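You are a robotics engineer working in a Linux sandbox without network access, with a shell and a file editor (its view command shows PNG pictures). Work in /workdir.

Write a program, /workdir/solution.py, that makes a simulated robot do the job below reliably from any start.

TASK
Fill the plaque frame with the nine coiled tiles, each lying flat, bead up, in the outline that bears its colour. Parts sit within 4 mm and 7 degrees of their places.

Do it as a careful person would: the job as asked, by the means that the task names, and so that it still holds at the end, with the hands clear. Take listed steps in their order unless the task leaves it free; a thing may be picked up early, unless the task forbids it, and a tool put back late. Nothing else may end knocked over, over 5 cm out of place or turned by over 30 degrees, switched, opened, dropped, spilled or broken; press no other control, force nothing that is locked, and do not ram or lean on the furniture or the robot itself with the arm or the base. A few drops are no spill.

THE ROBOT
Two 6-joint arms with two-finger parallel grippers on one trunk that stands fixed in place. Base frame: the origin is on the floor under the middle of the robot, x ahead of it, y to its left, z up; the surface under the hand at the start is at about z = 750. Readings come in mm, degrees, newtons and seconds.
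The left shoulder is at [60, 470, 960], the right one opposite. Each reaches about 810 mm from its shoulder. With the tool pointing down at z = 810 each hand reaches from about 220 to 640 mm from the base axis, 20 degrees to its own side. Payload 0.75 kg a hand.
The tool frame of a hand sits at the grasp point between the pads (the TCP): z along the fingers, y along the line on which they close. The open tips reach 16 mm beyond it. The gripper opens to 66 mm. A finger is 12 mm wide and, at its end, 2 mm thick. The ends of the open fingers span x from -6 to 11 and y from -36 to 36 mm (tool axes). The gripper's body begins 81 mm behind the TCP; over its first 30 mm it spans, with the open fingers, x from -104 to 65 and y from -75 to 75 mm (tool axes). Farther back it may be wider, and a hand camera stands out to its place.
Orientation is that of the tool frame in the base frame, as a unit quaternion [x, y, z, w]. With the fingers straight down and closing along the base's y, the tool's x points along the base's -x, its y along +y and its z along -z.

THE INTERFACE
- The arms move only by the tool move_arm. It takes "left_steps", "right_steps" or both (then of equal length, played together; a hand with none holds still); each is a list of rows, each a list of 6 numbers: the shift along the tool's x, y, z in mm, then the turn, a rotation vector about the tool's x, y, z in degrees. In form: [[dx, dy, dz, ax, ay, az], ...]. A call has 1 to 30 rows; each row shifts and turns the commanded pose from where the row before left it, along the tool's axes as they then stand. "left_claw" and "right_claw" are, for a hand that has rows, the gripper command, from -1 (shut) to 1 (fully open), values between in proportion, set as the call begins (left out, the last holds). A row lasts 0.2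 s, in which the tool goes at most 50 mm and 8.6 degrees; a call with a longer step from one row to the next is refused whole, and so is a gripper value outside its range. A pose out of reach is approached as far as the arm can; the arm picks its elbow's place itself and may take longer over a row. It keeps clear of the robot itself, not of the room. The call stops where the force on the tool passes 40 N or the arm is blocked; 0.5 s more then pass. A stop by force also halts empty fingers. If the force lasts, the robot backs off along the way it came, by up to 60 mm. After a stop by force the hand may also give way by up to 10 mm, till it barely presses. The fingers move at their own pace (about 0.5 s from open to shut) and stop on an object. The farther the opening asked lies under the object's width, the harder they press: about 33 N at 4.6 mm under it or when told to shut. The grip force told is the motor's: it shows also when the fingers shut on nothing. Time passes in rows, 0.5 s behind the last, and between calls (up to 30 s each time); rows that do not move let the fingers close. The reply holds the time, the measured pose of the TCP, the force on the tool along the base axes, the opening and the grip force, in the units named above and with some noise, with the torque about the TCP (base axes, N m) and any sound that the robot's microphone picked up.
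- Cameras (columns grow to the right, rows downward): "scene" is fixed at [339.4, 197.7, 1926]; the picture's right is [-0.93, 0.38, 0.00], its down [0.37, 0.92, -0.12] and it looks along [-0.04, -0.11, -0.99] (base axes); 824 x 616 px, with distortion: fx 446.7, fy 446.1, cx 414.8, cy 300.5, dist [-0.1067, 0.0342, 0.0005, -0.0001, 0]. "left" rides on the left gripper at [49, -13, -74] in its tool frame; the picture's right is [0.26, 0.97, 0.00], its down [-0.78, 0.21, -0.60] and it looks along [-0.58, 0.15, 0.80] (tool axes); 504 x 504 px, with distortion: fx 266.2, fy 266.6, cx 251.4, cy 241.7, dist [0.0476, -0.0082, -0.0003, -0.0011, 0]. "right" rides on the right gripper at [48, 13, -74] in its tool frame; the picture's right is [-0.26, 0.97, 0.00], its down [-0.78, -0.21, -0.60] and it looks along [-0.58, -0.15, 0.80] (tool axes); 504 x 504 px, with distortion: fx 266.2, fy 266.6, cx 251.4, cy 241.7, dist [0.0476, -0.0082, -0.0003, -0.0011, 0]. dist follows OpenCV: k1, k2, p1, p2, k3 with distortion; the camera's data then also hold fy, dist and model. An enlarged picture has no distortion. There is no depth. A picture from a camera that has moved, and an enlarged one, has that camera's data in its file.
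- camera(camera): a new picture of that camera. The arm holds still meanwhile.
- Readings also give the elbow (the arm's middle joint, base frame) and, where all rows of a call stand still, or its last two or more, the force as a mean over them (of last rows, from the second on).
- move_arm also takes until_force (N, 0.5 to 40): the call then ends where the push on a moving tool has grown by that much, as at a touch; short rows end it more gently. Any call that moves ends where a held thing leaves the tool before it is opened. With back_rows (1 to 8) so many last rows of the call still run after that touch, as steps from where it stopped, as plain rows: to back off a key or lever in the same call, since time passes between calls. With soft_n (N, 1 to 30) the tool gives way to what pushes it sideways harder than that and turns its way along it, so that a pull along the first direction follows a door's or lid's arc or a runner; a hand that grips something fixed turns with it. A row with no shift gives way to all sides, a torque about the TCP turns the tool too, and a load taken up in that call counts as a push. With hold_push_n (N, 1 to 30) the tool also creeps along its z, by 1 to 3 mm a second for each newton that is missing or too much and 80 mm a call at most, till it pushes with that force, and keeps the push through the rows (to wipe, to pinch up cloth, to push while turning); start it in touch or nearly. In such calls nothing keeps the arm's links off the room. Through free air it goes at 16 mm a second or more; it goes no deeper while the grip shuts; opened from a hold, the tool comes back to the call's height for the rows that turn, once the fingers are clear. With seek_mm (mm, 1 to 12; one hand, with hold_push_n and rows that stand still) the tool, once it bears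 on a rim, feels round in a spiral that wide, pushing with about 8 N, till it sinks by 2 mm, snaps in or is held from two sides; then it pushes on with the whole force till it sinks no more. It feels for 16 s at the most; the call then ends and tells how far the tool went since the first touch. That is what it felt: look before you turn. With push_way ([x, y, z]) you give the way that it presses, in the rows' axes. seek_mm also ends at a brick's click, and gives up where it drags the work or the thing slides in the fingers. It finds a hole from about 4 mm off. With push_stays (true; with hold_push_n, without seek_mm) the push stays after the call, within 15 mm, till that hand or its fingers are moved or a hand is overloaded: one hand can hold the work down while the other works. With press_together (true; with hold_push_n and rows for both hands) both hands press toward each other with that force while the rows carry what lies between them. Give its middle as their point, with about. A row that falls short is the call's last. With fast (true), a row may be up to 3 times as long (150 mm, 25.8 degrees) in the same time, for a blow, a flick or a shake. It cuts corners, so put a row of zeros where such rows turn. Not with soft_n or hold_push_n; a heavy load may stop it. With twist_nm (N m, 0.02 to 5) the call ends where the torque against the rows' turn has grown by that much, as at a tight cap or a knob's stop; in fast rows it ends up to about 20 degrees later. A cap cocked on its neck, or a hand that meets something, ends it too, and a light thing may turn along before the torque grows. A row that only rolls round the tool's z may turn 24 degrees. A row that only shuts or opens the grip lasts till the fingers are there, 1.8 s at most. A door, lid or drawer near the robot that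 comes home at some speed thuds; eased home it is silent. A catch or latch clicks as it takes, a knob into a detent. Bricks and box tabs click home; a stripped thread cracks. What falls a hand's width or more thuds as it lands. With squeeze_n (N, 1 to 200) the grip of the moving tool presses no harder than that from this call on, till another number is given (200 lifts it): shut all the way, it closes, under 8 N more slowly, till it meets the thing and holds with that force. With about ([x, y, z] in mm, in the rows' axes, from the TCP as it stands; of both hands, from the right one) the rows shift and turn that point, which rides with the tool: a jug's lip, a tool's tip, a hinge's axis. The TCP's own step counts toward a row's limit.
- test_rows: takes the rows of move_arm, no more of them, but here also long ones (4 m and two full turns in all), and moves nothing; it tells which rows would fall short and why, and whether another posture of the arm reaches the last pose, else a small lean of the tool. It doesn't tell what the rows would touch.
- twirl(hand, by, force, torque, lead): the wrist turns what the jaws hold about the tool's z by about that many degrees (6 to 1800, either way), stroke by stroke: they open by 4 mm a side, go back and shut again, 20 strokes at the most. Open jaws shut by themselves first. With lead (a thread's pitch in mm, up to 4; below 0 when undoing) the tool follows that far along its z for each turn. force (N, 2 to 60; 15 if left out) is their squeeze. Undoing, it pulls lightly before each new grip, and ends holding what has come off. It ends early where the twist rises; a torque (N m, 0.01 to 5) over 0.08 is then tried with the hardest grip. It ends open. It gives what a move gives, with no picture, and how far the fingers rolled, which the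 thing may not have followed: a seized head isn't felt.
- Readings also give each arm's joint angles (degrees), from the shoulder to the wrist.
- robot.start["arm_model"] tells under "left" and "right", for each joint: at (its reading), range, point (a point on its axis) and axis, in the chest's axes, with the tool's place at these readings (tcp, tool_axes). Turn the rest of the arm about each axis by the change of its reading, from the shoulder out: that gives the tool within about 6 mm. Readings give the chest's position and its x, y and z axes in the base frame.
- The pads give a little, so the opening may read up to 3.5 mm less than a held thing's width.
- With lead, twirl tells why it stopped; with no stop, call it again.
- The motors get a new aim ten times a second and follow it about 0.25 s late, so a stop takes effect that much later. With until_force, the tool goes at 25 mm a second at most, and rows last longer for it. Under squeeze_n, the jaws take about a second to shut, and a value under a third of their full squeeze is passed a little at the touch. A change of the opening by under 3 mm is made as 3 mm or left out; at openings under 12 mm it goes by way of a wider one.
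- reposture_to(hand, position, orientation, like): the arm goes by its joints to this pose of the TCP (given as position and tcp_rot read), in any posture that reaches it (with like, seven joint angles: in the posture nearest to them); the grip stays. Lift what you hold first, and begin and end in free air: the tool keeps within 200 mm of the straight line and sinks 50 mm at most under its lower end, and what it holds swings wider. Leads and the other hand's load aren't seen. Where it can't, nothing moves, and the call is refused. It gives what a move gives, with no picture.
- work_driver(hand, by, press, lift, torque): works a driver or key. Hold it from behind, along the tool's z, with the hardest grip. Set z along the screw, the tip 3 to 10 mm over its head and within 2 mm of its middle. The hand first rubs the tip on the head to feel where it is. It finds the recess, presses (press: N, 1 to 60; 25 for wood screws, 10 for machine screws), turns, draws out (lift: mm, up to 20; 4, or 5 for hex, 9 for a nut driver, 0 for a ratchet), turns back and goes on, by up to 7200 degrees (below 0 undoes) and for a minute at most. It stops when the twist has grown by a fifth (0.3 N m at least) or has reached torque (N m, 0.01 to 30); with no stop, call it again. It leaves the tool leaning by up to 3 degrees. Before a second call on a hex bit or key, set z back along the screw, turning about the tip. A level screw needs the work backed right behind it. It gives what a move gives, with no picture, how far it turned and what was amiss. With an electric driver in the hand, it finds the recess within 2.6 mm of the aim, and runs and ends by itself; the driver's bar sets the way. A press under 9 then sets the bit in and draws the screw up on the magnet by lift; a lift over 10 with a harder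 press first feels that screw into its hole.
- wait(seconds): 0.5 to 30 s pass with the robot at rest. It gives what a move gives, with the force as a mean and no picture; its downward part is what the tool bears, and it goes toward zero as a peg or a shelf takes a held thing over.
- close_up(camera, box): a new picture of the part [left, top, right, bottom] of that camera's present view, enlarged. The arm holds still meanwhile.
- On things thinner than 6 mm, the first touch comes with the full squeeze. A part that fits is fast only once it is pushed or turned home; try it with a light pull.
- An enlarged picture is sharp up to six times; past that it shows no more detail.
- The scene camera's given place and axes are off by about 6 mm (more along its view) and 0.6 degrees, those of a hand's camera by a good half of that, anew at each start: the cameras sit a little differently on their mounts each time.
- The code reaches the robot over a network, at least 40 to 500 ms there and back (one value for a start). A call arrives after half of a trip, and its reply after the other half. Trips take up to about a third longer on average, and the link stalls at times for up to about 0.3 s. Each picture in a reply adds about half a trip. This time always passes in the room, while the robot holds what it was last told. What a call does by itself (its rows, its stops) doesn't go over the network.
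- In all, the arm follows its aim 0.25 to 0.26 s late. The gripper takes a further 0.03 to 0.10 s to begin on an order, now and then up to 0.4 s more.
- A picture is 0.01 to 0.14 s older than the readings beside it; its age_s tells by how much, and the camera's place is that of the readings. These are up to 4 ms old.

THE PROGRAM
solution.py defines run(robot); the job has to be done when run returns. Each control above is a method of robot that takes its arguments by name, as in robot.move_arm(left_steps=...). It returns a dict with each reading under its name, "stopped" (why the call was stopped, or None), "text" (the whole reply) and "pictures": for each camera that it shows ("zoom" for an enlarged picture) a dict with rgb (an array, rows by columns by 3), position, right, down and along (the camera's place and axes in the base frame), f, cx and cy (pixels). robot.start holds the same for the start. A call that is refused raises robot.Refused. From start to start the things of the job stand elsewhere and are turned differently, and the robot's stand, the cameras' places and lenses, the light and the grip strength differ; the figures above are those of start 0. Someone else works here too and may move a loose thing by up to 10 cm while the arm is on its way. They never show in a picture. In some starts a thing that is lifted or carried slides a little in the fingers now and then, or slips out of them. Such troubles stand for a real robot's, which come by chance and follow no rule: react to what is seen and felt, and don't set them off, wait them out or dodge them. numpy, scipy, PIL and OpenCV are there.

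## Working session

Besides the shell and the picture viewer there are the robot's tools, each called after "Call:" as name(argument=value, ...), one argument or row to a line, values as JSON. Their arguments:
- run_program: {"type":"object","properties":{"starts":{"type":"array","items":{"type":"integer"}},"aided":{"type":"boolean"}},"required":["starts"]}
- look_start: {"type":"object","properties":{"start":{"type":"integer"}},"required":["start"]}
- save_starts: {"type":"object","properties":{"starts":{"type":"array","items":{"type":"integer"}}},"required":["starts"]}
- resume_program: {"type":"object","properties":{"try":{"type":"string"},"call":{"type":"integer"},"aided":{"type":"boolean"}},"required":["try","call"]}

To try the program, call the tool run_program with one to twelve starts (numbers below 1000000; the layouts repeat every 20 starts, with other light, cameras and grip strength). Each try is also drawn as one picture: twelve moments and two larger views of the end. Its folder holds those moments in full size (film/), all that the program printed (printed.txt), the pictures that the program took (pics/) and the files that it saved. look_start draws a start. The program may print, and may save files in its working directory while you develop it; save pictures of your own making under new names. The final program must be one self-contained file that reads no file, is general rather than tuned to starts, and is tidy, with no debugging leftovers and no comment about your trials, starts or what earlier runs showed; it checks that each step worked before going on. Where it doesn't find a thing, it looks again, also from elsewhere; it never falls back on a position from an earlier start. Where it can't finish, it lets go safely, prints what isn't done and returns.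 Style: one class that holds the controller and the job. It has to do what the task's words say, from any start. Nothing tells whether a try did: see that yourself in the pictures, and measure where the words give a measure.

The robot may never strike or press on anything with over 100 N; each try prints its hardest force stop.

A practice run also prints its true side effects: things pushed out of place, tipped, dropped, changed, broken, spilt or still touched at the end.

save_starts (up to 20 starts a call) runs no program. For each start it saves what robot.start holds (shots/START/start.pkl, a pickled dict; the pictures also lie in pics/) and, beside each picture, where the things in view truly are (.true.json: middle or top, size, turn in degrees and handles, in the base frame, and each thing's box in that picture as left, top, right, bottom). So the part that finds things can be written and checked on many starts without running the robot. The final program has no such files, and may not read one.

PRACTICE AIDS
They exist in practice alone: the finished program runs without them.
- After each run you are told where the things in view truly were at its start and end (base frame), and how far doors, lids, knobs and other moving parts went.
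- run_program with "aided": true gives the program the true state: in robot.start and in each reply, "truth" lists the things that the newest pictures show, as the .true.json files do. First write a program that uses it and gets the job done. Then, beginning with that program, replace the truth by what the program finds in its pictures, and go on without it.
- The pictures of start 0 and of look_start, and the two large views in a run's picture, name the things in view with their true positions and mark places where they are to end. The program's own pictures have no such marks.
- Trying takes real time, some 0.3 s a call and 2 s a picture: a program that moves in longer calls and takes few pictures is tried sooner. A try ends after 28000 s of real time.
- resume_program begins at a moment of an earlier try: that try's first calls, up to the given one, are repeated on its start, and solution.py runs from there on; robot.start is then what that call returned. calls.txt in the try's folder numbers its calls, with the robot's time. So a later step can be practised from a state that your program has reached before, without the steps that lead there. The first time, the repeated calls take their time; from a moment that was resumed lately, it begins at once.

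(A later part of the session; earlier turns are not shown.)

View /workdir/runs/039_start69/film.png

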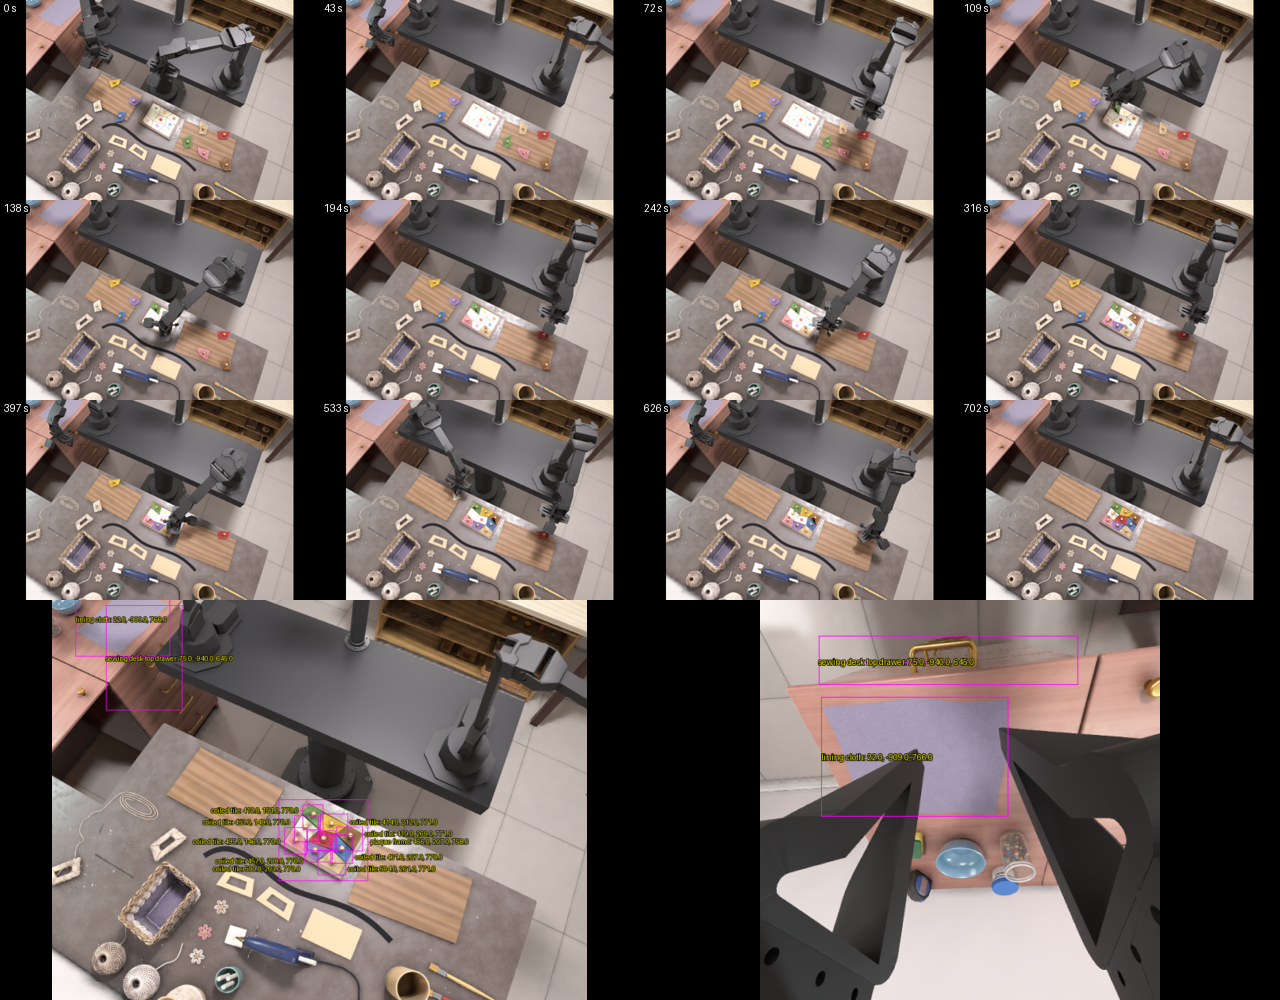

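```bash
cd /workdir && grep -n "slipped" -B8 -A4 solution.py | head -120; head -c 1500 runs/039_start69/calls.txt; echo; awk '{print}' runs/039_start69/calls.txt | sed -n 95,170p | cut -c1-220; ls runs/039_start69/pics | sed -n 1,120p | tr '\n' ' '
```

```text
1027-            self.note(reply)
1028-            arm.command = part[-1]
1029-            stopped = reply["stopped"] or ("short" in reply["text"] and "out of reach")
1030-            if stopped:
1031-                arm.command = read_pose(reply, arm.name)
1032-            if arm.held and arm.opening < 6:
1033-                colour = self.release(arm, arm.tool @ arm.held[1])
1034-                self.forget(colour)
1035:                raise Setback(f"the {colour} tile slipped out of the fingers")
1036-            if stopped:
1037-                raise Setback(f"the {arm.name} arm was stopped ({stopped})")
1038-
1039-    def synchronize(self, arm):
1 0.8 s reposture_to
2 4.2 s move_arm
3 4.3 s camera
4 6.3 s move_arm
5 6.4 s camera
6 8.4 s move_arm
7 8.6 s camera
8 10.4 s move_arm
9 10.5 s camera
10 13.8 s move_arm
11 14.6 s reposture_to
12 17.6 s move_arm
13 17.7 s camera
14 19.6 s move_arm
15 19.7 s camera
16 21.5 s move_arm
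17 21.6 s camera
18 23.4 s move_arm
19 23.5 s camera
20 28.6 s move_arm
21 28.6 s camera
22 30.5 s move_arm
23 30.6 s camera
24 32.5 s move_arm
25 32.5 s camera
26 34.4 s move_arm
27 34.5 s camera
28 38.4 s move_arm
29 43.0 s move_arm
30 47.6 s move_arm
31 47.7 s camera
32 48.3 s close_up
33 48.8 s close_up
34 53.4 s close_up
35 57.6 s close_up
36 63.7 s close_up
37 68.4 s test_rows
38 71.8 s move_arm
39 74.6 s move_arm
40 74.7 s camera
41 76.5 s move_arm
42 76.6 s camera
43 78.0 s move_arm
44 78.8 s move_arm
45 78.9 s camera
46 80.2 s move_arm
47 81.0 s move_arm
48 82.4 s move_arm
49 84.6 s move_arm
50 89.4 s move_arm
51 89.5 s camera
52 92.0 s move_arm
53 92.1 s camera
54 94.5 s move_arm
55 94.6 s camera
56 96.3 s move_arm
57 97.2 s move_arm
58 97.2 s camera
59 98.9 s move_arm
60 99.7 s move_arm
61 101.2 s move_arm
62 101.3 s camera
63 102.5 s move_arm
64 103.3 s move_arm
65 104.1 s move_arm
66 105.0 s move_arm
67 107.3 s move_arm
68 109.5 s move_arm
69 109.6 s camera
70 116.5 s move_arm
71 116.5 s close_up
72 117.4 s test_rows
73 122.4 s move_arm
74 122.6 s camera
75 123.9 s move_arm
76 124.7 s move_arm
77 124.8 s camera
78 126.0 s move_arm
79 126.8 s move_arm
80 128.6 s move_arm
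81 130.8 s mov
95 145.8 s move_arm
96 146.6 s move_arm
97 148.4 s move_arm
98 150.7 s move_arm
99 150.8 s camera
100 154.9 s move_arm
101 155.0 s close_up
102 156.3 s test_rows
103 160.3 s move_arm
104 160.4 s camera
105 161.8 s move_arm
106 162.6 s move_arm
107 162.7 s camera
108 164.0 s move_arm
109 164.8 s move_arm
110 166.2 s move_arm
111 168.5 s move_arm
112 175.1 s move_arm
113 175.9 s move_arm
114 176.0 s camera
115 177.7 s move_arm
116 178.5 s move_arm
117 178.6 s camera
118 180.1 s move_arm
119 180.9 s move_arm
120 182.3 s move_arm
121 182.4 s camera
122 183.7 s move_arm
123 184.4 s move_arm
124 185.2 s move_arm
125 187.1 s move_arm
126 189.3 s move_arm
127 189.4 s camera
128 194.3 s move_arm
129 194.4 s close_up
130 196.1 s test_rows
131 200.8 s move_arm
132 200.9 s camera
133 202.4 s move_arm
134 203.2 s move_arm
135 203.3 s camera
136 204.7 s move_arm
137 205.5 s move_arm
138 206.9 s move_arm
139 209.1 s move_arm
140 216.3 s move_arm
141 217.7 s move_arm
142 218.6 s reposture_to
143 221.8 s move_arm
144 221.9 s close_up
145 228.2 s move_arm
146 228.3 s close_up
147 232.3 s test_rows
148 235.8 s move_arm
149 241.5 s move_arm
150 241.6 s camera
151 243.1 s move_arm
152 244.1 s move_arm
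153 244.4 s camera
154 245.8 s move_arm
155 246.6 s move_arm
156 248.0 s move_arm
157 250.2 s move_arm
158 252.4 s move_arm
159 252.5 s camera
160 255.3 s move_arm
161 256.1 s move_arm
162 256.2 s camera
163 258.6 s move_arm
164 259.5 s move_arm
165 260.9 s move_arm
166 260.9 s camera
167 262.2 s move_arm
168 263.0 s move_arm
169 263.8 s move_arm
170 265.2 s move_arm
000_left.json 000_left.png 000_right.json 000_right.png 000_scene.json 000_scene.png 003_left.json 003_left.png 006_left.json 006_left.png 008_left.json 008_left.png 010_left.json 010_left.png 015_right.json 015_right.png 018_right.json 018_right.png 020_right.json 020_right.png 022_right.json 022_right.png 025_right.json 025_right.png 027_right.json 027_right.png 029_right.json 029_right.png 032_right.json 032_right.png 037_scene.json 037_scene.png 038_zoom.json 038_zoom.png 039_zoom.json 039_zoom.png 040_zoom.json 040_zoom.png 042_zoom.json 042_zoom.png 043_zoom.json 043_zoom.png 049_left.json 049_left.png 051_left.json 051_left.png 055_left.json 055_left.png 062_left.json 062_left.png 065_left.json 065_left.png 067_left.json 067_left.png 071_left.json 071_left.png 075_left.json 075_left.png 084_left.json 084_left.png 087_zoom.json 087_zoom.png 090_left.json 090_left.png 094_left.json 094_left.png 101_left.json 101_left.png 103_left.json 103_left.png 107_left.json 107_left.png 111_left.json 111_left.png 119_left.json 119_left.png 122_zoom.json 122_zoom.png 125_left.json 125_left.png 128_left.json 128_left.png 137_left.json 137_left.png 140_left.json 140_left.png 144_left.json 144_left.png 151_left.json 151_left.png 154_zoom.json 154_zoom.png 157_left.json 157_left.png 160_left.json 160_left.png 171_zoom.json 171_zoom.png 174_zoom.json 174_zoom.png 179_left.json 179_left.png 182_left.json 182_left.png 188_left.json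 188_left.png 192_left.json 192_left.png 196_left.json 196_left.png 202_left.json 202_left.png 205_zoom.json 205_zoom.png 206_scene.json 206_scene.png 209_left.json 209_left.png 212_left.json 212_left.png 
```

```bash
cd /workdir && python3 - <<E
from PIL import Image, ImageDraw
names=['154_zoom','157_left','160_left','171_zoom','174_zoom','179_left']
W=480
out=Image.new('RGB',(W*3,W*2))
for i,n in enumerate(names):
    im=Image.open(f'runs/039_start69/pics/{n}.png').convert('RGB'); im.thumbnail((W,W))
    ImageDraw.Draw(im).text((5,5),n,fill=(255,255,0))
    out.paste(im,((i%3)*W,(i//3)*W))
out.save('v/slip69.png')
E
```

```text
(no output)
```

View /workdir/v/slip69.png

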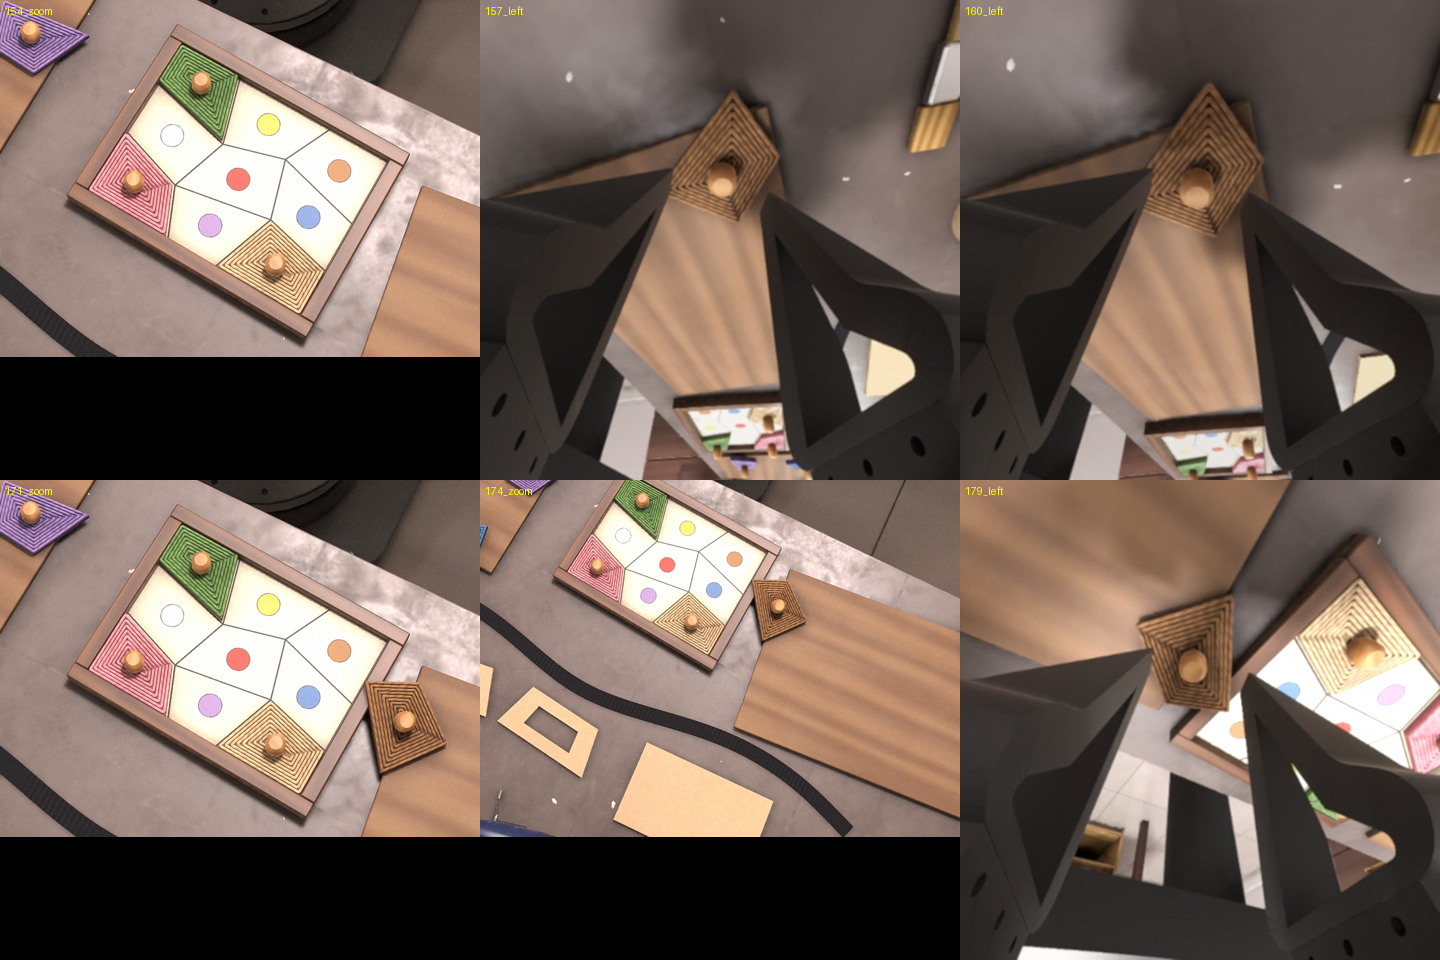

